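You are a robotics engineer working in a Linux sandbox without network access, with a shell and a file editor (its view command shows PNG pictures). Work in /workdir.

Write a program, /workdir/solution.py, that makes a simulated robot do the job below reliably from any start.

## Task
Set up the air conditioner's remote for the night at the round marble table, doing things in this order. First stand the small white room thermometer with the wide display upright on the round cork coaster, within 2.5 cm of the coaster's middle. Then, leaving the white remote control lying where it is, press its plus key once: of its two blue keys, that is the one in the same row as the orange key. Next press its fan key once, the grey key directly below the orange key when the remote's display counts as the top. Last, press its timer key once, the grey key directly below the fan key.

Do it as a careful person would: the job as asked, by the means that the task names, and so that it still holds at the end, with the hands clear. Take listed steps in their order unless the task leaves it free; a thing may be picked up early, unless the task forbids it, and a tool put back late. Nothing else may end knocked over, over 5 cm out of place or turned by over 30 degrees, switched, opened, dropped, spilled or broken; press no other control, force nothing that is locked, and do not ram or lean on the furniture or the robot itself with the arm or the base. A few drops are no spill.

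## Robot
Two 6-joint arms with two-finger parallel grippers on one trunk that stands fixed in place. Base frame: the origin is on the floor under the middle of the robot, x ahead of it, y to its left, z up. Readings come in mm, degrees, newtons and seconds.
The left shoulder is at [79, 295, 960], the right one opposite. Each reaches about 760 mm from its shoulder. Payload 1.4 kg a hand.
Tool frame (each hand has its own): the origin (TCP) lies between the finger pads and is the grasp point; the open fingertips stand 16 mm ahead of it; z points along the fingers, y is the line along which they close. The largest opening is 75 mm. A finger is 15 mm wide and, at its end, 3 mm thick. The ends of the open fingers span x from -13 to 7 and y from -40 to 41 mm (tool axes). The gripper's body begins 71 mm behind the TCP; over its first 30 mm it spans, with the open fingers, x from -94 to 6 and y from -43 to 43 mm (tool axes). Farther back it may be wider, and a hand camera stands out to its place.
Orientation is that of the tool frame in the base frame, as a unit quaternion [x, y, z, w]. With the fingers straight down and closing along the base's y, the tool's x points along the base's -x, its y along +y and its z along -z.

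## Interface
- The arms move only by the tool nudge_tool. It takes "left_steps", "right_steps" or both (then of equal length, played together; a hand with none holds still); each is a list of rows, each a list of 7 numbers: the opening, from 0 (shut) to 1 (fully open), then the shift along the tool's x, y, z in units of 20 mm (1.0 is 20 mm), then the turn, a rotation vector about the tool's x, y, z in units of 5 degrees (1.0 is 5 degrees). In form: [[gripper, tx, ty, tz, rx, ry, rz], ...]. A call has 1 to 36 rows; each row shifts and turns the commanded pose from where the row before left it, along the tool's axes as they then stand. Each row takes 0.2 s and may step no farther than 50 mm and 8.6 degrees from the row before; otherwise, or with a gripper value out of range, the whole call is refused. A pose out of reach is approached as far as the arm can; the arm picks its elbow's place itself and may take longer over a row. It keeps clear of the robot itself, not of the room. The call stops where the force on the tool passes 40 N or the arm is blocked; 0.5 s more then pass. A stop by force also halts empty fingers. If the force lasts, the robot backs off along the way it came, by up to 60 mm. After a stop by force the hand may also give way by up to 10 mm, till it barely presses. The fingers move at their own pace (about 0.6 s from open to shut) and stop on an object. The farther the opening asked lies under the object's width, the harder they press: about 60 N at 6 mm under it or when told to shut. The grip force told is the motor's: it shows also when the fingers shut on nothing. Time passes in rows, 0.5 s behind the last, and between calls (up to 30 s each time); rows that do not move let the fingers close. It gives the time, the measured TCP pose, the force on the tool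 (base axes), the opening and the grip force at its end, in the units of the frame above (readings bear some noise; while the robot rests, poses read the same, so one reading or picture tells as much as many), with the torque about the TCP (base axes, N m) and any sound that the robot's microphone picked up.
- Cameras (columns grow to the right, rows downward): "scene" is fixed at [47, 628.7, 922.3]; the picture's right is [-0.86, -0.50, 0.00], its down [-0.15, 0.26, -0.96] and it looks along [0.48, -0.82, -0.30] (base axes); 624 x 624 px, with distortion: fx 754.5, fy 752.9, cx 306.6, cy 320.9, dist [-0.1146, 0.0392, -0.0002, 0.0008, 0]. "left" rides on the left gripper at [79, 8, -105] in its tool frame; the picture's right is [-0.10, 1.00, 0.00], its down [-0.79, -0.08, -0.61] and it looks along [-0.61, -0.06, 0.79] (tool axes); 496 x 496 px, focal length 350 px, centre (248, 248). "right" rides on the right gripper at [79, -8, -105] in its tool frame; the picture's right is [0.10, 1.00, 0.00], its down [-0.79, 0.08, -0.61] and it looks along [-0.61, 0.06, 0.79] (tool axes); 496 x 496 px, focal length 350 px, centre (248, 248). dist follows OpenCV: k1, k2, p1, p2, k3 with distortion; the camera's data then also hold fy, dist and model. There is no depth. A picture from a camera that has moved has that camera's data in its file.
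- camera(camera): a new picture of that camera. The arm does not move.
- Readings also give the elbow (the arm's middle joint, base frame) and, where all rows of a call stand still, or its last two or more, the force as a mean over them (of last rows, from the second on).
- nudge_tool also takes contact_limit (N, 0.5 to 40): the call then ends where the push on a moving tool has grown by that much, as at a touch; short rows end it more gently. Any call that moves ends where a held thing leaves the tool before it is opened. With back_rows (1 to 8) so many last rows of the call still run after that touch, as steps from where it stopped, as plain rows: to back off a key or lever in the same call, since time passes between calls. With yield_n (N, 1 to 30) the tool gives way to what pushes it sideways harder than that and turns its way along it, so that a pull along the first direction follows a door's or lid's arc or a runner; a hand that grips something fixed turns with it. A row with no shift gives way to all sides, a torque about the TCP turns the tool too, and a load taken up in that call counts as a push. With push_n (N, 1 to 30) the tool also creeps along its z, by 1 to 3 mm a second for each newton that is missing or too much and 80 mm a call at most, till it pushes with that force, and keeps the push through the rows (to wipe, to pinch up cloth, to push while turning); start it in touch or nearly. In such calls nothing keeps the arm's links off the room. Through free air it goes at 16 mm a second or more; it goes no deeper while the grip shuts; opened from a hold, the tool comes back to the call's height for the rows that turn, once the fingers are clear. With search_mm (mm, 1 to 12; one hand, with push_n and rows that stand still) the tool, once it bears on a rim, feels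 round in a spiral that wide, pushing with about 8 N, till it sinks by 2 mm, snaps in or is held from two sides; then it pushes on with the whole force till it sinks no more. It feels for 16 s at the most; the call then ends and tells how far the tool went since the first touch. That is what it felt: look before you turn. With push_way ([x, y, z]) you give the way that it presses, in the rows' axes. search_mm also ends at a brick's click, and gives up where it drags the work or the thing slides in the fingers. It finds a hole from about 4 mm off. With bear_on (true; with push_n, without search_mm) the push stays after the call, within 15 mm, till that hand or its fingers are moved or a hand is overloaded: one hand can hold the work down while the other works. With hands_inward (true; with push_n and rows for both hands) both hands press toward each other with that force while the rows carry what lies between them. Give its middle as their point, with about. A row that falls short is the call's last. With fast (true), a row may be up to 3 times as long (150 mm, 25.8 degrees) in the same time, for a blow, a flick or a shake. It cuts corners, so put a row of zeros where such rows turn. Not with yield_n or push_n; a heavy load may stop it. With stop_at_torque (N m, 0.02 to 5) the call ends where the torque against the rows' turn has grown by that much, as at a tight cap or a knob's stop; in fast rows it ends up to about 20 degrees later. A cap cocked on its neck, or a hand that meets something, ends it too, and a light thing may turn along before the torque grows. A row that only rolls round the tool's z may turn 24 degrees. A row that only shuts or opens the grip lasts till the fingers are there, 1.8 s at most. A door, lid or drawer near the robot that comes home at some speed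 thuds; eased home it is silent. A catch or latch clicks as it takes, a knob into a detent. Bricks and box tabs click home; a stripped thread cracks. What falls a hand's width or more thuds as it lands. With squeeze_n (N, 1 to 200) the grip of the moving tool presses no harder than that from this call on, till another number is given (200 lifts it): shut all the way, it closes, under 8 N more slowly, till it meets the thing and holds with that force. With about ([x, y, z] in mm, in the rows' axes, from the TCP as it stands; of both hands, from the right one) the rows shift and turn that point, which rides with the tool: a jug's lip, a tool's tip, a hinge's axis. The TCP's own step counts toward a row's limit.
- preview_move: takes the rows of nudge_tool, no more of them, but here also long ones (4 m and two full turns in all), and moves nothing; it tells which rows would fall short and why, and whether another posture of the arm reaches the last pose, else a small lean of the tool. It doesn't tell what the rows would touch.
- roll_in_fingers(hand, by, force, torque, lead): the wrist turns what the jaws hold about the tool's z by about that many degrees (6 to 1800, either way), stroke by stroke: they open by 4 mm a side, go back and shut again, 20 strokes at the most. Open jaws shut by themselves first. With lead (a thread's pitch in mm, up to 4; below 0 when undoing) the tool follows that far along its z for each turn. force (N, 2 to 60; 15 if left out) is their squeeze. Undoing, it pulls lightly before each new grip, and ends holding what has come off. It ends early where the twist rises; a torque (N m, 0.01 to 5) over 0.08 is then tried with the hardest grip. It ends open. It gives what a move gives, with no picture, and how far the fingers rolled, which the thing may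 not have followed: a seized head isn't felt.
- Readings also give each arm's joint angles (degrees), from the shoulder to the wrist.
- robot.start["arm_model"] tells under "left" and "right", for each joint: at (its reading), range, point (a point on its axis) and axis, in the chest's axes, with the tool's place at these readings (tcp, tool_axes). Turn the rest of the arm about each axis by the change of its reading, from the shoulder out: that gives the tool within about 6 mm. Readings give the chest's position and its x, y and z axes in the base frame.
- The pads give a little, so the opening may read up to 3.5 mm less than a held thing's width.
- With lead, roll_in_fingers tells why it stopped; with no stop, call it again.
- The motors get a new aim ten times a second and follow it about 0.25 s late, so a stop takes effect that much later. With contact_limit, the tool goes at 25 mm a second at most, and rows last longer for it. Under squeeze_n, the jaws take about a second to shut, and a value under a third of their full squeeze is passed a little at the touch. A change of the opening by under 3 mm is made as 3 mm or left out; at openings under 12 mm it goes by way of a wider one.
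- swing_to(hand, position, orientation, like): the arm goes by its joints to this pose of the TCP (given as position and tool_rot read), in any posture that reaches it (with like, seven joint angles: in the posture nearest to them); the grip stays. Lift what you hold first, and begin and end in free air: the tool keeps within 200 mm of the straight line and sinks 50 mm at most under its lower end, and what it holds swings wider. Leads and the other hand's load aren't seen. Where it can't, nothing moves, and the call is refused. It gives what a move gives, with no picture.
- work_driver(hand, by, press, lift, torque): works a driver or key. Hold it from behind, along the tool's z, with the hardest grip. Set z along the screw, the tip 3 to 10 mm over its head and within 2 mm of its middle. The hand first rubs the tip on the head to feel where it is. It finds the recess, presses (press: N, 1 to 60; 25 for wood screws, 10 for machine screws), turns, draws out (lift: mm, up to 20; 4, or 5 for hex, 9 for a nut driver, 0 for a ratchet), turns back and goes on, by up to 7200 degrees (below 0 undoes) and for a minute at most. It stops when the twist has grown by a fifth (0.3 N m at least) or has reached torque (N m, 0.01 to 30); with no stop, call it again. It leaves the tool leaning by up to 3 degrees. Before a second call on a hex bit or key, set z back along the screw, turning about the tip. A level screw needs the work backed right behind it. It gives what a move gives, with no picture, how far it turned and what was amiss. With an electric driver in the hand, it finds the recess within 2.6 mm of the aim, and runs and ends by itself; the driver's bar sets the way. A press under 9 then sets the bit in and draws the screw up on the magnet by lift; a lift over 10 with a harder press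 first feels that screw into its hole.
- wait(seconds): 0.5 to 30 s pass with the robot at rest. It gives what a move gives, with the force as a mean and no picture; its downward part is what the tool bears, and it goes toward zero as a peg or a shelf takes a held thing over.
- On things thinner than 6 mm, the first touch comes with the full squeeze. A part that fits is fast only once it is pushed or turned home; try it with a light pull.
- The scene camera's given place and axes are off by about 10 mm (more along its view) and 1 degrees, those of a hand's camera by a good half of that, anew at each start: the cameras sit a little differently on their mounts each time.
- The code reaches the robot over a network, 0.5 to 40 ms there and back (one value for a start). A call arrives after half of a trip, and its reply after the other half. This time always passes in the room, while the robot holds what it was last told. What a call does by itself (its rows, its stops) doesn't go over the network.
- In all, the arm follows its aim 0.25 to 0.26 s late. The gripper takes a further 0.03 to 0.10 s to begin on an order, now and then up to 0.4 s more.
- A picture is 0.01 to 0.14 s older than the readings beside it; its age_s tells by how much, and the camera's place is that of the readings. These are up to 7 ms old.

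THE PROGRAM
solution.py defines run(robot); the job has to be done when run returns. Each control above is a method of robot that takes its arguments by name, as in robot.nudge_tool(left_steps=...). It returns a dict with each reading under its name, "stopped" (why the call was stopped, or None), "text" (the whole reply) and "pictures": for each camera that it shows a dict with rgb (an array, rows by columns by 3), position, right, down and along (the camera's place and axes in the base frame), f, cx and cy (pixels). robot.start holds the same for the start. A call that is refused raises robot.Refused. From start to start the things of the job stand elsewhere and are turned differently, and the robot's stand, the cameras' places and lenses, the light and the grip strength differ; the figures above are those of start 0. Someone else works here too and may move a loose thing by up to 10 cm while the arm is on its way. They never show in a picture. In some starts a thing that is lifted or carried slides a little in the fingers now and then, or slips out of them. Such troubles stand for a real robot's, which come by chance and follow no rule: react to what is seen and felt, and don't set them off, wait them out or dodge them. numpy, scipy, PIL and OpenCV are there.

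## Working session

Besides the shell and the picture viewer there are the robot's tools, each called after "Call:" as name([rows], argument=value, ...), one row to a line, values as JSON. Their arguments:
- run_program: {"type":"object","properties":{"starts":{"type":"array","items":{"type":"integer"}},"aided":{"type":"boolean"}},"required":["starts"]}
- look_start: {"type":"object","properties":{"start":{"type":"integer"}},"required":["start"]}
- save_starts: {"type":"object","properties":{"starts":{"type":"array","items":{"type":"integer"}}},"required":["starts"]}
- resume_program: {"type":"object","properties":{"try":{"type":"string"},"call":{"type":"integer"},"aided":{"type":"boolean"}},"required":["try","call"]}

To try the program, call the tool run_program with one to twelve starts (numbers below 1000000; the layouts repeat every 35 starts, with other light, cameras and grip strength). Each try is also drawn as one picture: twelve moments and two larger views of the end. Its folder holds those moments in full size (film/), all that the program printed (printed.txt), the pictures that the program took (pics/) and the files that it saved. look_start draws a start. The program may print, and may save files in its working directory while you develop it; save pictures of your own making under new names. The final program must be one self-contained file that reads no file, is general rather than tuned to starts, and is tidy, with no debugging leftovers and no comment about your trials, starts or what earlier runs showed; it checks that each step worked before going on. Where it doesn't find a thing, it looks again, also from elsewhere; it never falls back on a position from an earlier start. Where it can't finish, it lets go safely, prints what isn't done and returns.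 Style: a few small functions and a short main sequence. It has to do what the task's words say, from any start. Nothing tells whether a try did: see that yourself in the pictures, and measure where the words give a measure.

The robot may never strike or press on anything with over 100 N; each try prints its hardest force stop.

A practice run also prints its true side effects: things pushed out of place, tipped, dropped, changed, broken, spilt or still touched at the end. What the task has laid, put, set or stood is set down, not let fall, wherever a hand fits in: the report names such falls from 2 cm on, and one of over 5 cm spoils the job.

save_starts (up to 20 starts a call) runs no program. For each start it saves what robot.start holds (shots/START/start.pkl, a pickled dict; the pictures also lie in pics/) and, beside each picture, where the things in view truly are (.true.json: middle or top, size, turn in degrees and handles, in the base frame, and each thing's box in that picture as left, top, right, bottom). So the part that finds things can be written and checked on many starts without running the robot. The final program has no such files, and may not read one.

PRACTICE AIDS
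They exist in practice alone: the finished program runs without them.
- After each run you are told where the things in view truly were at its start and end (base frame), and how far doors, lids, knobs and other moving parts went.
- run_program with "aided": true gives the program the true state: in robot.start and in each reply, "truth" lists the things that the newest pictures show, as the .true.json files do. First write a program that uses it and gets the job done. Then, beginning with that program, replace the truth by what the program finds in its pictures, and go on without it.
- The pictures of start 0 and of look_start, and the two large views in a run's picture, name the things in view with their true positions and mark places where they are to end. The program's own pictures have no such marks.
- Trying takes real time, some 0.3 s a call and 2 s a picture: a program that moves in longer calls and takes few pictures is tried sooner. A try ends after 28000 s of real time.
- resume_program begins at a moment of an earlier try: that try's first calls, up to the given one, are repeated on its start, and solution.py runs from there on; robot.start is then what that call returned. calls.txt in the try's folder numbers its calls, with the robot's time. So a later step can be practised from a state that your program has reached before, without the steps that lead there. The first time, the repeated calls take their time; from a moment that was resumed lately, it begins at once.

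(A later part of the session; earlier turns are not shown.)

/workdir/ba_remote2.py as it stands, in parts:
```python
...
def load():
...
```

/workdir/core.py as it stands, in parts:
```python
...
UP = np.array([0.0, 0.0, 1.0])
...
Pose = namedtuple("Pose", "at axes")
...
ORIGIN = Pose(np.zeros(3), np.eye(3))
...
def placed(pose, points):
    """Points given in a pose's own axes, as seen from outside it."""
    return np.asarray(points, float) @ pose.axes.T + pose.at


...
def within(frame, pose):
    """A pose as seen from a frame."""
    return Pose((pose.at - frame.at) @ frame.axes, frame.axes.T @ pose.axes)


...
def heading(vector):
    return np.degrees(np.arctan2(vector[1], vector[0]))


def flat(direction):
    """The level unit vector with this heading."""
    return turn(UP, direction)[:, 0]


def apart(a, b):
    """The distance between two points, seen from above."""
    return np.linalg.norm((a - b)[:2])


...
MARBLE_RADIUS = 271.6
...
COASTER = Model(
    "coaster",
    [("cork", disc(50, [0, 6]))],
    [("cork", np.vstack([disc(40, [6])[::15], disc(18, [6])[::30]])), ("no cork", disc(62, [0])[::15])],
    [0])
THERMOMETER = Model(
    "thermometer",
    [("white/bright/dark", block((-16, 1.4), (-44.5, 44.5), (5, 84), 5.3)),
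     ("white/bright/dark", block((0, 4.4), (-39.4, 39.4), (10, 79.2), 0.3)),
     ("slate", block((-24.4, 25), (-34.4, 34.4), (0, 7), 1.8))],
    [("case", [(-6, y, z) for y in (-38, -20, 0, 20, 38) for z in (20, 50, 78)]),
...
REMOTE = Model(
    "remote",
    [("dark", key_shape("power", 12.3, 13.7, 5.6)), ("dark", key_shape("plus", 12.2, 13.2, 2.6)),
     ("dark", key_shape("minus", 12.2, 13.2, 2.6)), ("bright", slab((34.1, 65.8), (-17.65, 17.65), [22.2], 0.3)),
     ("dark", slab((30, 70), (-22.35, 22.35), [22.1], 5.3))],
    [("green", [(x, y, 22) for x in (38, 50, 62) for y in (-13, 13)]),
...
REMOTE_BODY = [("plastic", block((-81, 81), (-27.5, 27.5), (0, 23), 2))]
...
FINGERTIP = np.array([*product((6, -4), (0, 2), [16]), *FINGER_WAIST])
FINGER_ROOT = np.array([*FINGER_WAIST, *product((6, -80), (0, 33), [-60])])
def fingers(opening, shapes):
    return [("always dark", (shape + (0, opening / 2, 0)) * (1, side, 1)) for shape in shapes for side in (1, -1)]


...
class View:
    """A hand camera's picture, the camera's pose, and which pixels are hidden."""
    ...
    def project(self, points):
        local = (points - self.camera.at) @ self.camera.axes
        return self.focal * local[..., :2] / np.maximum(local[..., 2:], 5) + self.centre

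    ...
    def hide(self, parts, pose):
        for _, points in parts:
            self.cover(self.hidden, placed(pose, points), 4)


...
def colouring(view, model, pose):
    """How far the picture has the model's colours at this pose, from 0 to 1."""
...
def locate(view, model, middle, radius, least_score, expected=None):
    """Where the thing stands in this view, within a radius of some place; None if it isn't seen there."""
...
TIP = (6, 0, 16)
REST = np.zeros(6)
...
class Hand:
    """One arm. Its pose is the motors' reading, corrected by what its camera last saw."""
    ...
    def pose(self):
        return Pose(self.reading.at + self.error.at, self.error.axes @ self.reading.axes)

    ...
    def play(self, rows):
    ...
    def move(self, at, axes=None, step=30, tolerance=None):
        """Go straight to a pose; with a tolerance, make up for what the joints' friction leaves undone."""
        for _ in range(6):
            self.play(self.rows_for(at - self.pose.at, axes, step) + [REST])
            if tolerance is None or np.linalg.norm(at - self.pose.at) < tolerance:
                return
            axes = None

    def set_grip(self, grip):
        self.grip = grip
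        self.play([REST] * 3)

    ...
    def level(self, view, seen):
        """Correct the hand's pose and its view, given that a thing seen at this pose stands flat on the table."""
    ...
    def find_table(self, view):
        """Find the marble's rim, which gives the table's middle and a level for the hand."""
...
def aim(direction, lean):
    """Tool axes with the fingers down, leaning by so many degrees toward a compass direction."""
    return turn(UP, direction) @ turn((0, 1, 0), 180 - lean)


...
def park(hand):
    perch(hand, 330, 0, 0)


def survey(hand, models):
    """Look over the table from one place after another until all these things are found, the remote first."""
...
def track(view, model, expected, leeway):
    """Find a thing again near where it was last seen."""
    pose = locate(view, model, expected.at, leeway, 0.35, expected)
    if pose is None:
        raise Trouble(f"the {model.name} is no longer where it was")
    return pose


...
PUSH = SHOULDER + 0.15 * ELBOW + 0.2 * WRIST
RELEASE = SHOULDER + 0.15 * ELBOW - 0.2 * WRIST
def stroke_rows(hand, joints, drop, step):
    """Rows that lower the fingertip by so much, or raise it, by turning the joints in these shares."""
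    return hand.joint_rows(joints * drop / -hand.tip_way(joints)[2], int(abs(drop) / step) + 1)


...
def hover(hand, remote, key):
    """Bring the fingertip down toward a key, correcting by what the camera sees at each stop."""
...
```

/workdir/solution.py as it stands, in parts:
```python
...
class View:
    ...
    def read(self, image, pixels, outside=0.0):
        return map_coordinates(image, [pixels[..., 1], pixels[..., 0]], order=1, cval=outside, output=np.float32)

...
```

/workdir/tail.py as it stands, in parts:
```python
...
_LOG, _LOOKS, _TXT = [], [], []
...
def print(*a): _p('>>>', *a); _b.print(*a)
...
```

View /workdir/pics/keys.png

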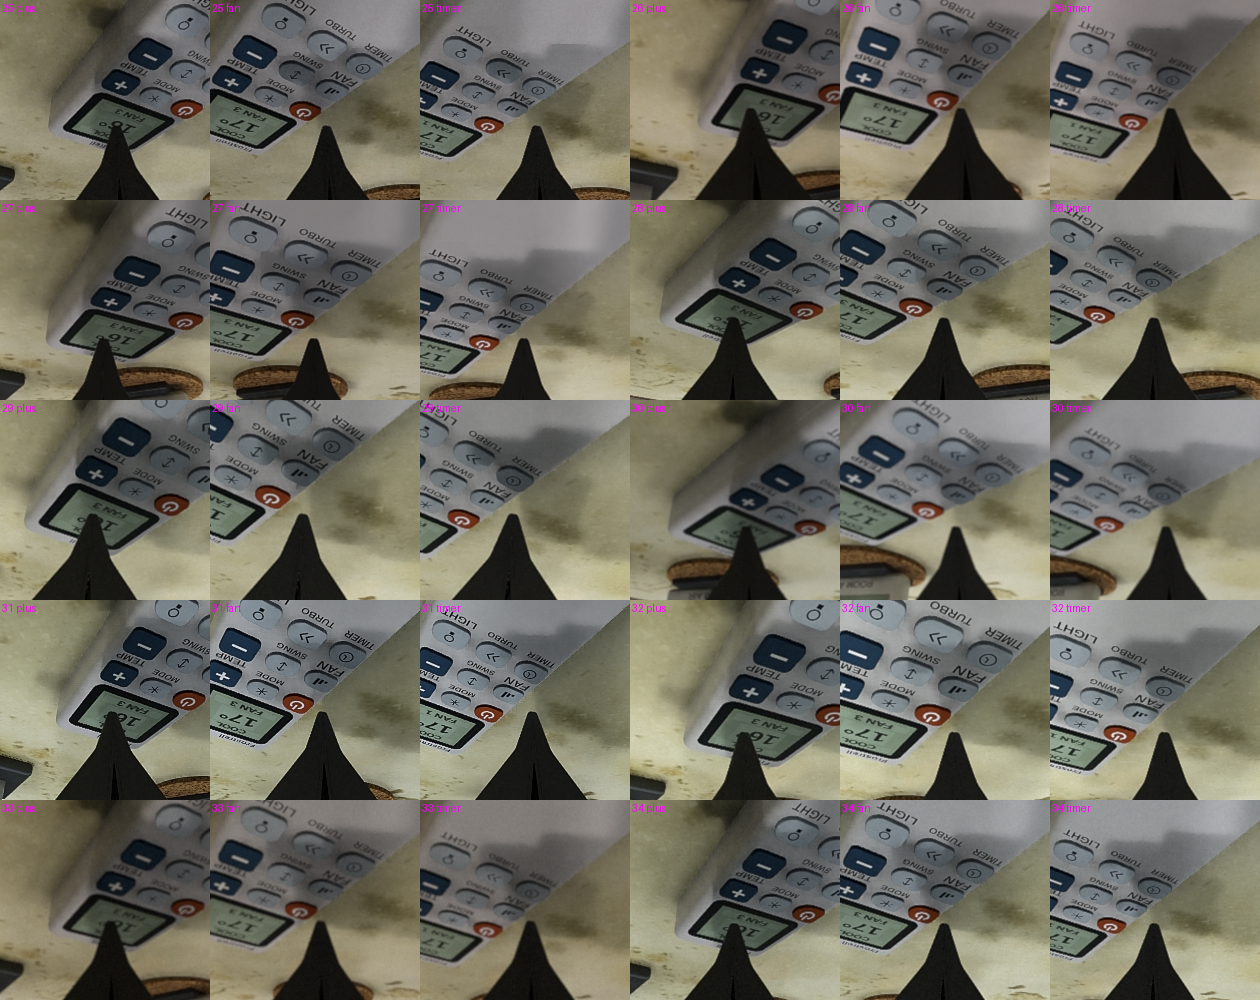

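View /workdir/pics/left34.png

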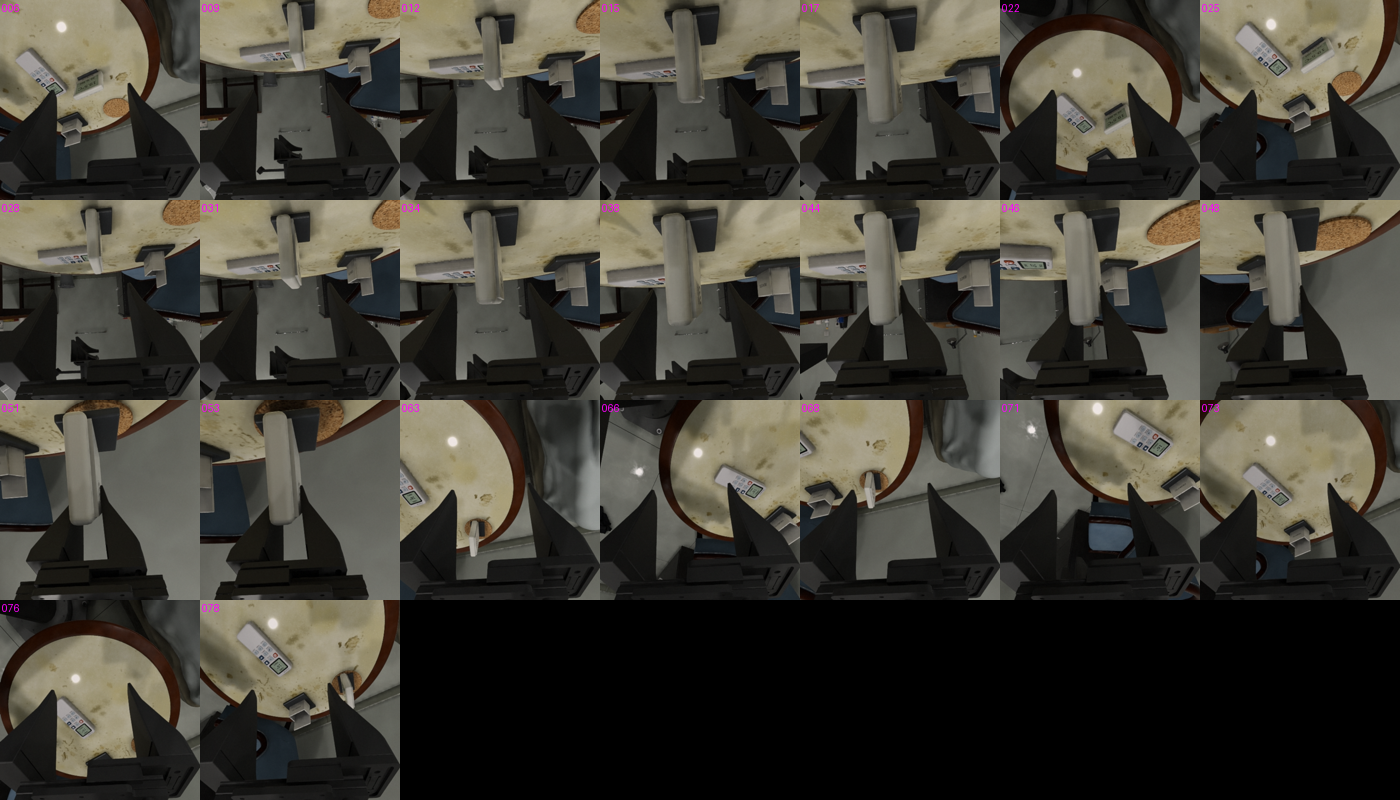

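View /workdir/pics/left29.png

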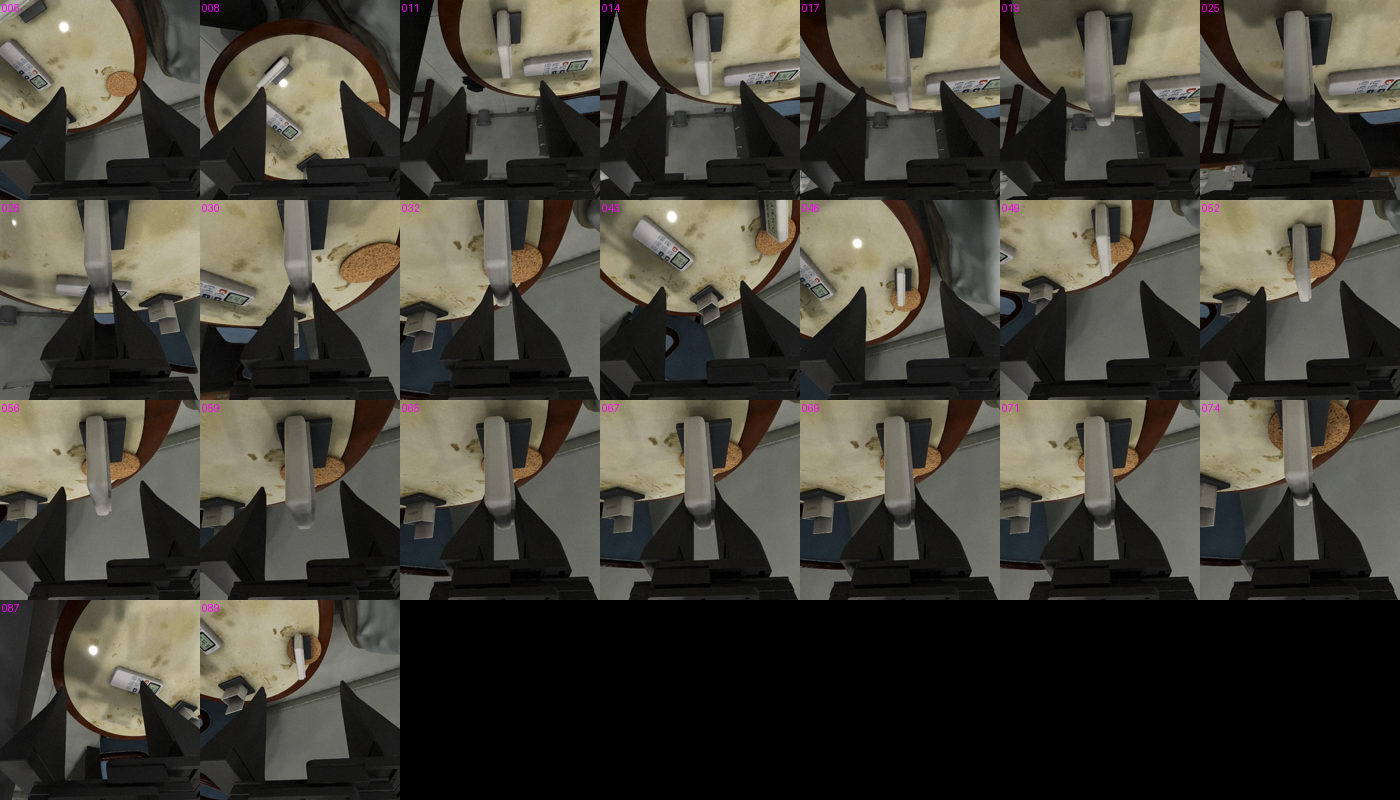

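```bash
cd /workdir; ls runs/034_start25/film; cat runs/034_start25/pics/090_right.json | cut -c1-600; python3 -c "
from PIL import Image; import glob
for f in sorted(glob.glob('runs/034_start25/film/*')): print(f, Image.open(f).size if f.endswith(('png','jpg')) else '')" | tail -4
```

```text
00_0s.png
01_8s.png
02_21s.png
03_26s.png
04_37s.png
05_43s.png
06_54s.png
07_60s.png
08_74s.png
09_79s.png
10_91s.png
11_95s.png
{"position": [298.1, -124.1, 660.2], "right": [-0.6849, 0.7283, -0.0206], "down": [0.3175, 0.3239, 0.8912], "along": [0.6558, 0.6039, -0.453], "f": 350.3, "cx": 248.0, "cy": 248.0, "age_s": 0.137}
runs/034_start25/film/08_74s.png (640, 400)
runs/034_start25/film/09_79s.png (640, 400)
runs/034_start25/film/10_91s.png (640, 400)
runs/034_start25/film/11_95s.png (640, 400)
```

Call:
save_starts(starts=[34,29])

```text
shots/34: start.pkl, pics/000_scene.true.json, pics/000_right.true.json, pics/000_left.true.json
shots/29: start.pkl, pics/000_scene.true.json, pics/000_right.true.json, pics/000_left.true.json
```

```bash
cd /workdir; cat > replay.py <<'E'
import sys,json,pickle,numpy as np,glob,importlib
from PIL import Image
import core as C
from core import *
np.set_printoptions(suppress=True,precision=1)
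class Fake:
    def __init__(s,run,start):
        s.run=run; s.start=pickle.load(open(f'shots/{start}/start.pkl','rb')); s.next=1
    def camera(s,camera):
        p=json.load(open(f'{s.run}/pics/{s.next:03d}_{camera}.json')); p['rgb']=np.array(Image.open(f'{s.run}/pics/{s.next:03d}_{camera}.png').convert('RGB'))
        return {'pictures':{camera:p}}
_fit=C.fit; LOG=[]
def fit2(view,parts,*a,**k):
    r=_fit(view,parts,*a,**k); LOG.append(r); return r
C.fit=fit2
def show(view,model,top=4):
    for r in sorted(LOG,key=lambda r:-r.match)[:top]: print(f'      m {r.match:.2f} seen {r.seen:.2f} col {colouring(view,model,r.pose):.2f} at {r.pose.at} yaw {heading(r.pose.axes[:,0]):.0f} up {r.pose.axes[:2,2]*57.3}')
def loc(view,model,*a):
    LOG.clear(); p=C.locate(view,model,*a); print('  ',model.name,None if p is None else p.at); show(view,model,1 if p else 4); return p
if __name__=='__main__':
    R=Fake('runs/034_start34',34); h=Hand(R,'left')
    def look(n): R.next=n; print(n); return h.look()
    v=look(6); h.find_table(v); print(h.table,h.finger_fit.match)
    rem=loc(v,REMOTE,h.table,MARBLE_RADIUS,.6); v.hide(REMOTE_BODY,rem); th=loc(v,THERMOMETER,h.table,MARBLE_RADIUS,.6)
    for n,lee in ((9,40),(12,20),(15,20),(17,10)):
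        v=look(n); print('   expected',th.at); p=loc(v,THERMOMETER,th.at,lee,.35,th)
        if p: th=h.level(v,p); print('   err',Rotation.from_matrix(h.error.axes).as_rotvec(degrees=True),h.error.at)
    for n in (22,25):
        v=look(n); h.find_table(v)
        rem=loc(v,REMOTE,h.table,MARBLE_RADIUS,.6) or rem; v.hide(REMOTE_BODY,rem); th=loc(v,THERMOMETER,h.table,MARBLE_RADIUS,.6) or th
    for n,lee in ((28,40),(31,20),(34,20),(38,10)):
        v=look(n); p=loc(v,THERMOMETER,th.at,lee,.35,th)
        if p: th=h.level(v,p)
    th=None
    for n in (63,66,68,71,73,76,78):
        v=look(n); h.find_table(v)
        rem=loc(v,REMOTE,h.table,MARBLE_RADIUS,.6) or rem; v.hide(REMOTE_BODY,rem); th=loc(v,THERMOMETER,h.table,MARBLE_RADIUS,.6) or th
        if th: v.hide(THERMOMETER.parts,th)
        loc(v,COASTER,h.table,MARBLE_RADIUS,.6)
E
sleep 5; python3 replay.py
```

```text
6
[486.4 -31.3 550. ] 0.5606936416184971
   remote [437.4 -59.1 550.3]
      m 1.00 seen 0.71 col 0.84 at [437.4 -59.1 550.3] yaw 2 up [-0.1 -0.2]
   thermometer [522.7  54.1 553.2]
      m 0.97 seen 0.48 col 0.92 at [522.6  54.2 553.3] yaw -3 up [ 0.6 -0.9]
9
   expected [522.7  54.1 553.2]
   thermometer [533.4  52.6 546.8]
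      m 0.72 seen 0.73 col 0.71 at [533.4  52.6 546.8] yaw -2 up [-1.5  0.5]
   err [-0.9 -1.8  0. ] [0.  0.  2.6]
12
   expected [529.7  54.  550. ]
   thermometer [529.5  51.1 547.4]
      m 0.78 seen 0.73 col 0.61 at [529.5  51.1 547.4] yaw -2 up [-0.2 -0. ]
   err [-0.9 -1.6  0. ] [0.  0.  5.2]
15
   expected [529.1  51.  550. ]
   thermometer [531.3  52.3 548.9]
      m 0.75 seen 0.74 col 0.61 at [531.3  52.3 548.9] yaw -2 up [-0.4 -0.1]
   err [-1.  -1.2  0. ] [0.  0.  6.3]
17
   expected [530.7  52.2 550. ]
   thermometer None
      m 0.59 seen 0.73 col 0.57 at [531.7  51.2 548.9] yaw -2 up [ 0.1 -0.1]
      m 0.51 seen 0.74 col 0.59 at [529.9  52.3 548.9] yaw -6 up [-0.4 -0.6]
      m 0.51 seen 0.74 col 0.59 at [529.9  52.3 548.9] yaw -6 up [-0.4 -0.6]
      m 0.39 seen 0.75 col 0.48 at [514.5  52.  549.5] yaw 174 up [0.5 1.1]
22
   remote [438.7 -59.9 549.5]
      m 1.00 seen 0.71 col 0.80 at [438.7 -59.9 549.5] yaw 2 up [ 0.2 -0.5]
   thermometer [524.7  52.2 551.2]
      m 0.97 seen 0.39 col 0.95 at [524.7  52.2 551.2] yaw -2 up [ 0.8 -0.6]
25
   remote [444.1 -56.3 549.9]
      m 1.00 seen 0.88 col 0.84 at [444.1 -56.3 549.9] yaw 2 up [-0.2 -0.5]
   thermometer [527.3  57.2 557.6]
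      m 0.98 seen 0.49 col 0.89 at [527.3  57.2 557.6] yaw -2 up [ 0.8 -0.4]
28
   thermometer [532.5  52.2 547.6]
      m 0.78 seen 0.73 col 0.68 at [532.5  52.2 547.6] yaw -2 up [-1.2  0.8]
31
   thermometer [529.4  51.2 547. ]
      m 0.72 seen 0.73 col 0.60 at [529.4  51.2 547. ] yaw -2 up [-0.   0.1]
34
   thermometer [531.5  52.7 548.9]
      m 0.67 seen 0.73 col 0.57 at [531.5  52.7 548.9] yaw -2 up [-0.4 -0.1]
38
   thermometer [531.3  51.3 549.8]
      m 0.62 seen 0.72 col 0.58 at [531.3  51.3 549.8] yaw -2 up [ 0.1 -0. ]
63
   remote [431.6 -62.7 553.5]
      m 1.00 seen 0.66 col 0.77 at [431.6 -62.7 553.5] yaw 3 up [0.  0.4]
   thermometer None
      m 0.78 seen 0.44 col 0.73 at [675.2  66.2 548.1] yaw 72 up [ 2.  -0.1]
      m 0.78 seen 0.43 col 0.73 at [676.   65.8 547.3] yaw 73 up [ 2.  -0.1]
      m 0.65 seen 0.47 col 0.77 at [668.5  55.9 551.8] yaw -107 up [ 0.4 -1.1]
      m 0.64 seen 0.47 col 0.77 at [668.   56.1 552.3] yaw -107 up [ 0.5 -0.9]
   coaster None
      m 0.79 seen 1.00 col 0.70 at [680.   66.1 545.7] yaw 1 up [ 1.2 -1.1]
      m 0.79 seen 1.00 col 0.69 at [679.3  66.6 546.4] yaw 1 up [ 1.5 -1.3]
      m 0.32 seen 0.39 col 0.70 at [640.3  -2.5 550.1] yaw -2 up [-0.2  0.2]
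      m 0.22 seen 1.00 col 0.61 at [691.3 100.9 549.8] yaw 4 up [0.4 0.1]
66
   remote [447.3 -60.7 549.9]
      m 1.00 seen 0.70 col 0.82 at [447.3 -60.7 549.9] yaw 2 up [ 0.1 -0.2]
   thermometer None
      m 0.55 seen 0.25 col 0.96 at [ 653.6 -122.1  551.8] yaw 168 up [-0.9  1.3]
      m 0.54 seen 0.37 col 0.66 at [680.5 -94.8 549.3] yaw 87 up [-1.4  0.5]
      m 0.53 seen 0.36 col 0.66 at [679.  -94.6 550.5] yaw 87 up [-1.2  0.1]
      m 0.49 seen 0.24 col 0.89 at [ 659.  -124.2  550.4] yaw 177 up [-0.5  0.9]
   coaster None
      m 0.23 seen 0.88 col 0.52 at [ 498.8 -279.7  549.7] yaw -0 up [-0.1 -0.1]
      m 0.22 seen 1.00 col 0.51 at [ 288.3 -176.2  550.3] yaw 3 up [-0.3 -0. ]
      m 0.00 seen 0.64 col 0.50 at [398.8 -68.6 550. ] yaw 0 up [0. 0.]
      m 0.00 seen 0.30 col 0.85 at [428.8 -68.6 550. ] yaw 0 up [0. 0.]
68
   remote None
      m 0.29 seen 0.32 col 0.41 at [ 632.3 -156.1  550.2] yaw 177 up [-0.1  0.1]
      m 0.24 seen 0.58 col 0.34 at [ 631.5 -113.7  549.1] yaw -93 up [ 0.3 -0. ]
      m 0.00 seen 0.00 col 0.80 at [ 499.7 -102.1  550. ] yaw -80 up [0. 0.]
      m 0.00 seen 0.00 col 0.80 at [439.7 -27.1 550. ] yaw 150 up [0. 0.]
   thermometer None
      m 0.74 seen 0.52 col 0.74 at [677.6  73.6 553.1] yaw 72 up [ 1.3 -0.7]
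      m 0.74 seen 0.52 col 0.73 at [678.   73.5 552.6] yaw 72 up [ 1.2 -0.8]
      m 0.67 seen 0.55 col 0.77 at [670.8  63.8 556.7] yaw -108 up [-0.6 -2. ]
      m 0.66 seen 0.54 col 0.77 at [670.3  64.2 557.3] yaw -108 up [-0.5 -2. ]
   coaster None
      m 0.80 seen 1.00 col 0.67 at [685.7  71.9 544.7] yaw 1 up [ 0.7 -1.5]
      m 0.22 seen 1.00 col 0.58 at [699.1 106.4 549.5] yaw 1 up [0.3 0. ]
      m 0.17 seen 0.57 col 0.50 at [733.8 -35.9 549.2] yaw 1 up [ 0.2 -0.3]
      m 0.14 seen 0.76 col 0.43 at [707.9 -15.  549.1] yaw -1 up [-0.   0.1]
71
   remote [448.8 -59.6 551.8]
      m 1.00 seen 0.95 col 0.87 at [448.8 -59.6 551.8] yaw 2 up [-0.3 -0.4]
   thermometer None
      m 0.42 seen 0.50 col 0.81 at [ 679.4 -126.1  554. ] yaw -151 up [0.7 2. ]
      m 0.42 seen 0.51 col 0.90 at [ 661.6 -123.5  548.2] yaw 174 up [-3.7  0.4]
      m 0.41 seen 0.53 col 0.71 at [ 682.  -146.4  545.8] yaw -92 up [-0.5  0.2]
      m 0.38 seen 0.45 col 0.78 at [ 712.  -123.5  548.3] yaw 26 up [ 1.  -0.3]
   coaster None
      m 0.25 seen 1.00 col 0.58 at [ 290.2 -179.   550.1] yaw 10 up [-0.4  0.1]
      m 0.19 seen 0.51 col 0.56 at [ 567.6 -266.6  549.6] yaw -2 up [ 0.1 -0.1]
      m 0.00 seen 0.67 col 0.50 at [403.9 -68.8 550. ] yaw 0 up [0. 0.]
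      m 0.00 seen 0.41 col 0.50 at [498.9 -68.8 550. ] yaw 0 up [0. 0.]
73
   remote [441.6 -58.2 549.9]
      m 1.00 seen 0.75 col 0.82 at [441.6 -58.2 549.9] yaw 2 up [ 0.1 -0.5]
   thermometer None
      m 0.90 seen 0.27 col 1.00 at [ 742.7 -168.7  547.2] yaw -179 up [-0.2 -1.5]
      m 0.59 seen 0.26 col 0.99 at [ 738.  -160.8  552.3] yaw -3 up [0.3 0.3]
      m 0.58 seen 0.26 col 0.99 at [ 739.4 -161.8  551. ] yaw -3 up [0.2 0.2]
      m 0.55 seen 0.46 col 0.93 at [ 651.2 -111.7  550.3] yaw -178 up [-0.5 -1. ]
   coaster None
      m 0.03 seen 0.33 col 0.85 at [651.7  72.6 550. ] yaw -0 up [0. 0.]
      m 0.00 seen 0.48 col 0.85 at [398.9 -66.4 550. ] yaw 0 up [0. 0.]
      m 0.00 seen 0.35 col 0.50 at [488.9 -66.4 550. ] yaw 0 up [0. 0.]
      m 0.00 seen 0.39 col 0.50 at [ 453.9 -181.4  550. ] yaw 0 up [0. 0.]
76
   remote [441.4 -58.7 549.8]
      m 1.00 seen 0.75 col 0.80 at [441.4 -58.7 549.8] yaw 2 up [ 0.1 -0.3]
   thermometer None
      m 0.27 seen 0.31 col 0.78 at [623.2 220.9 550.1] yaw 47 up [-0.5  0.8]
      m 0.20 seen 0.30 col 0.85 at [619.5 212.2 550.1] yaw -160 up [-0.3  1.1]
      m 0.17 seen 0.18 col 0.61 at [ 305.3 -266.4  550.5] yaw -166 up [ 0.1 -0.1]
      m 0.14 seen 0.16 col 0.56 at [626.4 187.8 549.9] yaw -91 up [-0.  -0.5]
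   coaster None
      m 0.00 seen 0.51 col 0.50 at [498.4 -66.4 550. ] yaw 0 up [0. 0.]
      m 0.00 seen 0.37 col 0.85 at [368.4 -66.4 550. ] yaw 0 up [0. 0.]
      m 0.00 seen 0.36 col 0.85 at [453.4 -61.4 550. ] yaw 0 up [0. 0.]
      m 0.00 seen 0.55 col 0.50 at [513.4 123.6 550. ] yaw 0 up [0. 0.]
78
   remote [444.4 -55.8 550. ]
      m 1.00 seen 0.90 col 0.85 at [444.4 -55.8 550. ] yaw 2 up [-0.2 -0.5]
   thermometer [688.   71.3 547.1]
      m 0.96 seen 0.41 col 0.82 at [688.   71.3 547.1] yaw 69 up [0. 3.]
   coaster [690.1  71.3 547.8]
      m 0.95 seen 0.42 col 1.00 at [690.1  71.3 547.8] yaw -2 up [0.3 1.2]
```

```bash
cd /workdir; cat > exp18.py <<'E'

def _run(robot):
    park(Hand(robot, "left"))
    hand = Hand(robot, "right")
    remote, = survey(hand, [REMOTE])
    hand.set_grip(0)
    tiles = []
    def shot(label):
        nonlocal remote
        target = placed(remote, (50, 0, 22)); direction = heading(target - hand.shoulder); axes = aim(direction, 10)
        hand.move(target + 45 * UP + 50 * flat(direction) - axes @ TIP, axes)
        view = hand.look(); remote = track(view, REMOTE, remote, 40); rgb = _LOG[-1]['pictures']['right']['rgb']
        src = view.project(placed(remote, [(70, 22, 22), (70, -22, 22), (30, -22, 22), (30, 22, 22)])).astype(np.float32)
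        t = cv2.warpPerspective(rgb, cv2.getPerspectiveTransform(src, np.float32([(0, 20), (176, 20), (176, 180), (0, 180)])), (176, 180))
        t[:20] = 255; cv2.putText(t, label, (2, 14), 0, 0.42, (200, 0, 0)); tiles.append(t)
    shot('start')
    for key, hold in [('plus', 1), ('fan', 1), ('timer', 1), ('fan', 1), ('fan', 1), ('fan', 1), ('timer', 1), ('timer', 1), ('plus', 0), ('plus', 3), ('plus', 6), ('plus', 10), ('plus', 20), ('timer', 20), ('fan', 20)]:
        remote, height = hover(hand, remote, key); c = hand.clicks
        hand.play(stroke_rows(hand, PUSH, height + 13, 2.5) + [REST] * hold + stroke_rows(hand, RELEASE, -41, 12))
        shot(f'{key} hold {hold} clicks {hand.clicks - c}')
    cv2.imwrite('display.png', np.vstack([np.hstack(tiles[:8]), np.hstack(tiles[8:])])[..., ::-1])
    _LOOKS.clear()
E
cat core.py tail.py exp18.py > solution.py; python3 -c "import solution"
```

```text
(no output)
```

Call:
run_program(starts=[31], aided=true)

```text
start 31: the program ran to its end; ended at 224 s after 190 calls; force stops 0; side effects: none; picture: runs/036_start31/film.png
truly, at the start (base frame, mm): room thermometer middle [409.0, 92.0, 592.0], turned -90.0 degrees; coaster top [603.0, 45.0, 556.0], turned -23.0 degrees; white remote plus key middle [468.0, -129.0, 573.0], slid to -0.0 (shut 0.0, open 1.0); white remote fan key middle [446.0, -95.0, 573.0], slid to -0.0 (shut 0.0, open 1.0); white remote timer key middle [427.0, -96.0, 573.0], slid to -0.0 (shut 0.0, open 1.0); white remote light key middle [429.0, -132.0, 573.0], slid to -0.0 (shut 0.0, open 1.0); white remote minus key middle [448.0, -130.0, 573.0], slid to -0.0 (shut 0.0, open 1.0); white remote turbo key middle [428.0, -114.0, 573.0], slid to -0.0 (shut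 0.0, open 1.0); white remote swing key middle [447.0, -113.0, 573.0], slid to -0.0 (shut 0.0, open 1.0); white remote mode key middle [467.0, -111.0, 573.0], slid to -0.0 (shut 0.0, open 1.0); white remote control middle [447.0, -113.0, 561.0], turned -86.0 degrees; white remote power key middle [466.0, -94.0, 573.0], slid to -0.0 (shut 0.0, open 1.0); white remote battery lid middle [398.0, -116.0, 552.0], slid to 0.0 (shut 0.0, open 54.0); coaster middle [603.0, 45.0, 553.0], turned -23.0 degrees; remote stand middle [674.0, -162.0, 600.0], turned -90.0 degrees; round marble table middle [494.0, -82.0, 275.0], turned -90.0 degrees
truly, at the end (base frame, mm): room thermometer middle [409.0, 92.0, 592.0], turned -90.0 degrees; coaster top [603.0, 45.0, 556.0], turned -23.0 degrees; white remote plus key middle [468.0, -129.0, 573.0], slid to -0.0 (shut 0.0, open 1.0); white remote fan key middle [445.0, -95.0, 573.0], slid to -0.0 (shut 0.0, open 1.0); white remote timer key middle [426.0, -97.0, 573.0], slid to -0.0 (shut 0.0, open 1.0); white remote power key middle [465.0, -94.0, 573.0], slid to -0.0 (shut 0.0, open 1.0); white remote mode key middle [467.0, -112.0, 573.0], slid to -0.0 (shut 0.0, open 1.0); white remote swing key middle [447.0, -113.0, 573.0], slid to -0.0 (shut 0.0, open 1.0); white remote control middle [447.0, -113.0, 561.0], turned -86.0 degrees; white remote minus key middle [448.0, -131.0, 573.0], slid to -0.0 (shut 0.0, open 1.0); white remote turbo key middle [428.0, -114.0, 573.0], slid to -0.0 (shut 0.0, open 1.0); white remote light key middle [429.0, -132.0, 573.0], slid to -0.0 (shut 0.0, open 1.0); coaster middle [603.0, 45.0, 553.0], turned -23.0 degrees; remote stand middle [674.0, -162.0, 600.0], turned -90.0 degrees; round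 marble table middle [494.0, -82.0, 275.0], turned -90.0 degrees; white remote battery lid middle [398.0, -116.0, 552.0], slid to -0.0 (shut 0.0, open 54.0)
truly, parts that move: white remote plus key slides from 0 (shut) to 1 (open) mm: -0 at the start, -0 to -0 on the way, -0 at the end; white remote fan key slides from 0 (shut) to 1 (open) mm: -0 at the start, -0 to -0 on the way, -0 at the end; white remote timer key slides from 0 (shut) to 1 (open) mm: -0 at the start, -0 to -0 on the way, -0 at the end; white remote light key slides from 0 (shut) to 1 (open) mm: -0 at the start, -0 to -0 on the way, -0 at the end; white remote minus key slides from 0 (shut) to 1 (open) mm: -0 at the start, -0 to -0 on the way, -0 at the end; white remote turbo key slides from 0 (shut) to 1 (open) mm: -0 at the start, -0 to -0 on the way, -0 at the end; white remote swing key slides from 0 (shut) to 1 (open) mm: -0 at the start, -0 to -0 on the way, -0 at the end; white remote mode key slides from 0 (shut) to 1 (open) mm: -0 at the start, -0 to -0 on the way, -0 at the end
heard 1 1 1 1 1 1 1 1 1 1 1 1 1 1 1 looks 0
```

View /workdir/runs/035_start31/display.png

```text
The path /workdir/runs/035_start31/display.png does not exist. Please provide a valid path.
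```

View /workdir/runs/036_start31/display.png

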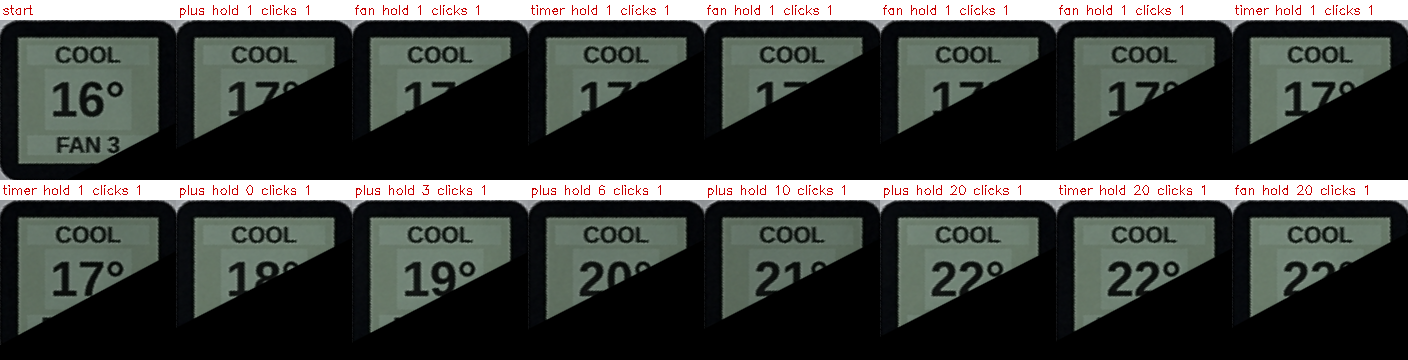

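```bash
cd /workdir; cp final_v1.py solution.py; cat > t_sc.py <<'E'
# scores of tracking at the grasp stops, from the dev logs
import glob,re,numpy as np,collections
S=collections.defaultdict(list); N=[]
for f in sorted(sum((glob.glob(f'runs/{r}_*/log.txt') for r in ('026','027','031')),[])):
    L=open(f).read().split('\n'); where=None
    for l in L:
        m=re.match(r'  look(\d+) (\w+) (\w+)',l)
        if m: where=m.group(3); k=m.group(1)
        m=re.match(r'     (thermometer|coaster|remote) ([\d.]+)/([\d.]+) at',l)
        if m: S[where,m.group(1)].append((float(m.group(2)),float(m.group(3))))
        if 'NONE' in l and where!='survey': N.append((f[5:-8],k,where,l.strip()))
for k,v in S.items(): v=np.array(v); print(k,len(v),'match',np.quantile(v[:,0],[0,.02,.1,.5]).round(2),'seen',np.quantile(v[:,1],[0,.02,.1,.5]).round(2))
for n in N: print(n)
E
python3 t_sc.py
```

```text
('survey', 'remote') 80 match [0.86 0.89 0.95 1.  ] seen [0.39 0.43 0.65 0.77]
('survey', 'thermometer') 42 match [0.69 0.74 0.76 0.84] seen [0.41 0.42 0.44 0.54]
('survey', 'coaster') 44 match [0.96 0.97 0.99 1.  ] seen [0.42 0.45 0.54 0.86]
('grasp', 'thermometer') 142 match [0.63 0.65 0.7  0.79] seen [0.58 0.62 0.72 0.74]
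('watch_load', 'coaster') 102 match [0.65 0.89 0.95 1.  ] seen [0.25 0.26 0.34 0.45]
('stand_thermometer', 'thermometer') 30 match [0.75 0.75 0.78 0.84] seen [0.6  0.61 0.72 0.74]
('stand_thermometer', 'coaster') 30 match [0.93 0.94 0.97 1.  ] seen [0.3  0.33 0.47 0.8 ]
('hover', 'remote') 393 match [0.98 0.99 0.99 1.  ] seen [0.73 0.82 0.86 0.96]
('026_start107', '5', 'grasp', "thermometer NONE ['0.33/0.52', '0.33/0.52', '0.24/0.54']")
('026_start115', '4', 'grasp', "thermometer NONE ['0.21/0.74', '0.21/0.75', '0.20/0.72']")
('027_start118', '6', 'grasp', "thermometer NONE ['0.37/0.45', '0.34/0.48', '0.23/0.51']")
('027_start120', '4', 'grasp', "thermometer NONE ['0.46/0.49', '0.23/0.66', '0.22/0.69']")
('027_start126', '4', 'grasp', "thermometer NONE ['0.11/0.56', '0.11/0.52', '0.11/0.51']")
('031_start140', '7', 'grasp', "thermometer NONE ['0.34/0.54', '0.29/0.51', '0.27/0.51']")
```

```bash
cd /workdir; sed -n 1,40p t_gate2.py | cut -c1-220; python3 - <<'E'
import pickle
d=pickle.load(open('/workdir/runs/031_start140/looks.pkl','rb'))
L=d['looks'][7]; print(L.keys(), L['where'], L['found'], L['reply'].keys(), L['reply']['truth'][:2] if 'truth' in L['reply'] else None)
E
```

```text
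import pickle,numpy as np
np.set_printoptions(suppress=True,linewidth=200,precision=2)
R=pickle.load(open('gate.pkl','rb'))
for m in ('thermometer','coaster','remote'):
    good={};bad={}
    for n,mm,d,y,ma,se,c in R:
        if mm!=m or se<.25: continue
        ok=d<14 and (m=='coaster' or abs(y)<12)
        D=good if ok else bad
        if not ok and d<25: continue
        if n not in D or ma>D[n][0]: D[n]=(ma,se,c,d,y)
    print(m,len(good)); 
    for n,v in sorted(good.items(),key=lambda t:t[1][0])[:8]: print('  good',n,f'{v[0]:.2f} {v[1]:.2f}',v[2],f'{v[3]:.0f}')
    print('  good colours min',np.nanmin([v[2] for v in good.values()],0),'med',np.nanmedian([v[2] for v in good.values()],0))
    for n,v in sorted(bad.items(),key=lambda t:-t[1][0])[:8]: print('  bad',n,f'{v[0]:.2f} {v[1]:.2f}',v[2],f'{v[3]:.0f} {v[4]:.0f}')
dict_keys(['side', 'mount', 'finger_fit', 'error', 'table', 'opening', 'reply', 'where', 'camera', 'tool', 'found']) grasp {} dict_keys(['stopped', 'text', 'taken', 'truth', 'pictures']) [{'name': 'room thermometer', 'centre': [474.0, 115.0, 592.0], 'size': [92.0, 50.0, 84.0], 'yaw': -87.0, 'tilt': 0, 'foot_top_z': [550.0, 634.0]}, {'name': 'coaster', 'top': [630.0, 81.0, 556.0], 'size': [80.0, 80.0], 'yaw': -135.0}]
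```

```bash
cd /workdir; cat > t_false.py <<'E'
import pickle,glob,sys,numpy as np
from multiprocessing import Pool
import core as C
from core import *
_fit=C.fit; LOG=[]
def fit2(*a,**k):
    r=_fit(*a,**k); LOG.append(r); return r
C.fit=fit2
def mkview(L):
    v=View(L['reply']['pictures'][L['side']]); v.camera=within(Pose(*L['finger_fit'][0]),Pose(*L['mount']))
    v.hide(fingers(L['opening'],[FINGERTIP,FINGER_ROOT]),ORIGIN); v.hidden[int(v.project(np.array([6,0,-55]))[1]):]=1
    v.camera=Pose(*L['camera']); return v
def job(f):
    rng=np.random.default_rng(0); out=[]
    for i,L in enumerate(pickle.load(open(f,'rb'))['looks']):
        if L['where'] not in ('grasp','survey') or 'thermometer' not in L['found']: continue
        v=mkview(L); T=Pose(*L['found']['thermometer'])
        if 'remote' in L['found']: v.hide(REMOTE_BODY,Pose(*L['found']['remote']))
        for k in range(4):
            off=rng.uniform(3,5) if k==0 else rng.uniform(25,100); E=Pose(T.at+off*flat(rng.uniform(0,360)),T.axes)
            lee=30 if L['where']=='survey' else (40,20,10)[rng.integers(3)]
            LOG.clear(); p=C.locate(v,THERMOMETER,E.at,lee,0,E)
            if p is None: continue
            r=[r for r in LOG if r.pose is p][0]; c=colouring(v,THERMOMETER,p)
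            out.append((f[5:-10],i,L['where'],k==0,apart(p.at,T.at),abs((heading(p.axes[:,0])-heading(T.axes[:,0])+180)%360-180),r.match,r.seen,c,r.match*c*min(1,2*r.seen)))
    return out
if __name__=='__main__':
    fs=sorted(sum((glob.glob(f'runs/{r}_*/looks.pkl') for r in sys.argv[1:]),[]))
    R=sum(Pool(2).map(job,fs),[]); pickle.dump(R,open('false.pkl','wb'))
    for w in ('grasp','survey'):
        good=[r for r in R if r[2]==w and r[3]]; bad=[r for r in R if r[2]==w and r[4]>15]
        print(w,len(good),'true',np.quantile([r[-1] for r in good],[0,.02,.1,.5]).round(2),len(bad),'false',np.quantile([r[-1] for r in bad],[.5,.9,.98,1]).round(2))
        for r in sorted(good,key=lambda r:r[-1])[:4]+sorted(bad,key=lambda r:-r[-1])[:8]: print('  ',*[round(float(x),2) if isinstance(x,(float,np.floating)) else x for x in r])
E
OMP_NUM_THREADS=1 timeout 570 python3 t_false.py 026 027 031
```

```text
grasp 142 true [0.26 0.44 0.48 0.56] 347 false [0.13 0.19 0.25 0.39]
   027_start123 7 grasp True 1.38 2.93 0.38 0.73 0.69 0.26
   026_start108 6 grasp True 0.01 0.03 0.65 0.75 0.61 0.4
   027_start118 11 grasp True 0.01 0.0 0.68 0.58 0.6 0.41
   031_start124 7 grasp True 0.02 0.0 0.63 0.62 0.7 0.44
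   027_start106 6 grasp False 26.03 0.59 0.46 0.48 0.87 0.39
   027_start118 10 grasp False 28.29 2.79 0.5 0.46 0.65 0.3
   031_start128 13 grasp False 15.2 175.71 0.46 0.74 0.63 0.29
   026_start105 4 grasp False 27.68 93.73 0.43 0.52 0.61 0.26
   031_start152 5 grasp False 88.17 102.63 0.38 0.47 0.71 0.25
   027_start124 7 grasp False 16.6 179.93 0.51 0.54 0.49 0.25
   031_start124 7 grasp False 17.09 179.54 0.47 0.54 0.53 0.25
   027_start125 7 grasp False 21.31 165.21 0.42 0.59 0.58 0.25
survey 42 true [0.6  0.6  0.64 0.73] 82 false [0.08 0.16 0.19 0.21]
   031_start124 3 survey True 0.23 0.09 0.86 0.41 0.84 0.6
   027_start124 3 survey True 0.55 0.04 0.87 0.41 0.83 0.6
   026_start108 2 survey True 0.08 0.23 0.71 0.75 0.89 0.63
   027_start118 7 survey True 0.26 0.03 0.92 0.42 0.82 0.63
   031_start128 11 survey False 87.04 5.64 0.32 0.49 0.67 0.21
   026_start109 5 survey False 43.33 3.69 0.51 0.35 0.54 0.19
   031_start140 9 survey False 52.62 0.34 0.5 0.34 0.56 0.19
   027_start123 3 survey False 44.28 179.39 0.35 0.52 0.52 0.18
   031_start152 3 survey False 55.54 1.98 0.31 0.53 0.54 0.17
   026_start105 3 survey False 43.4 1.29 0.31 0.49 0.54 0.16
   027_start118 26 survey False 25.84 5.96 0.5 0.27 0.6 0.16
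   027_start118 26 survey False 16.26 130.6 0.45 0.24 0.75 0.16
```

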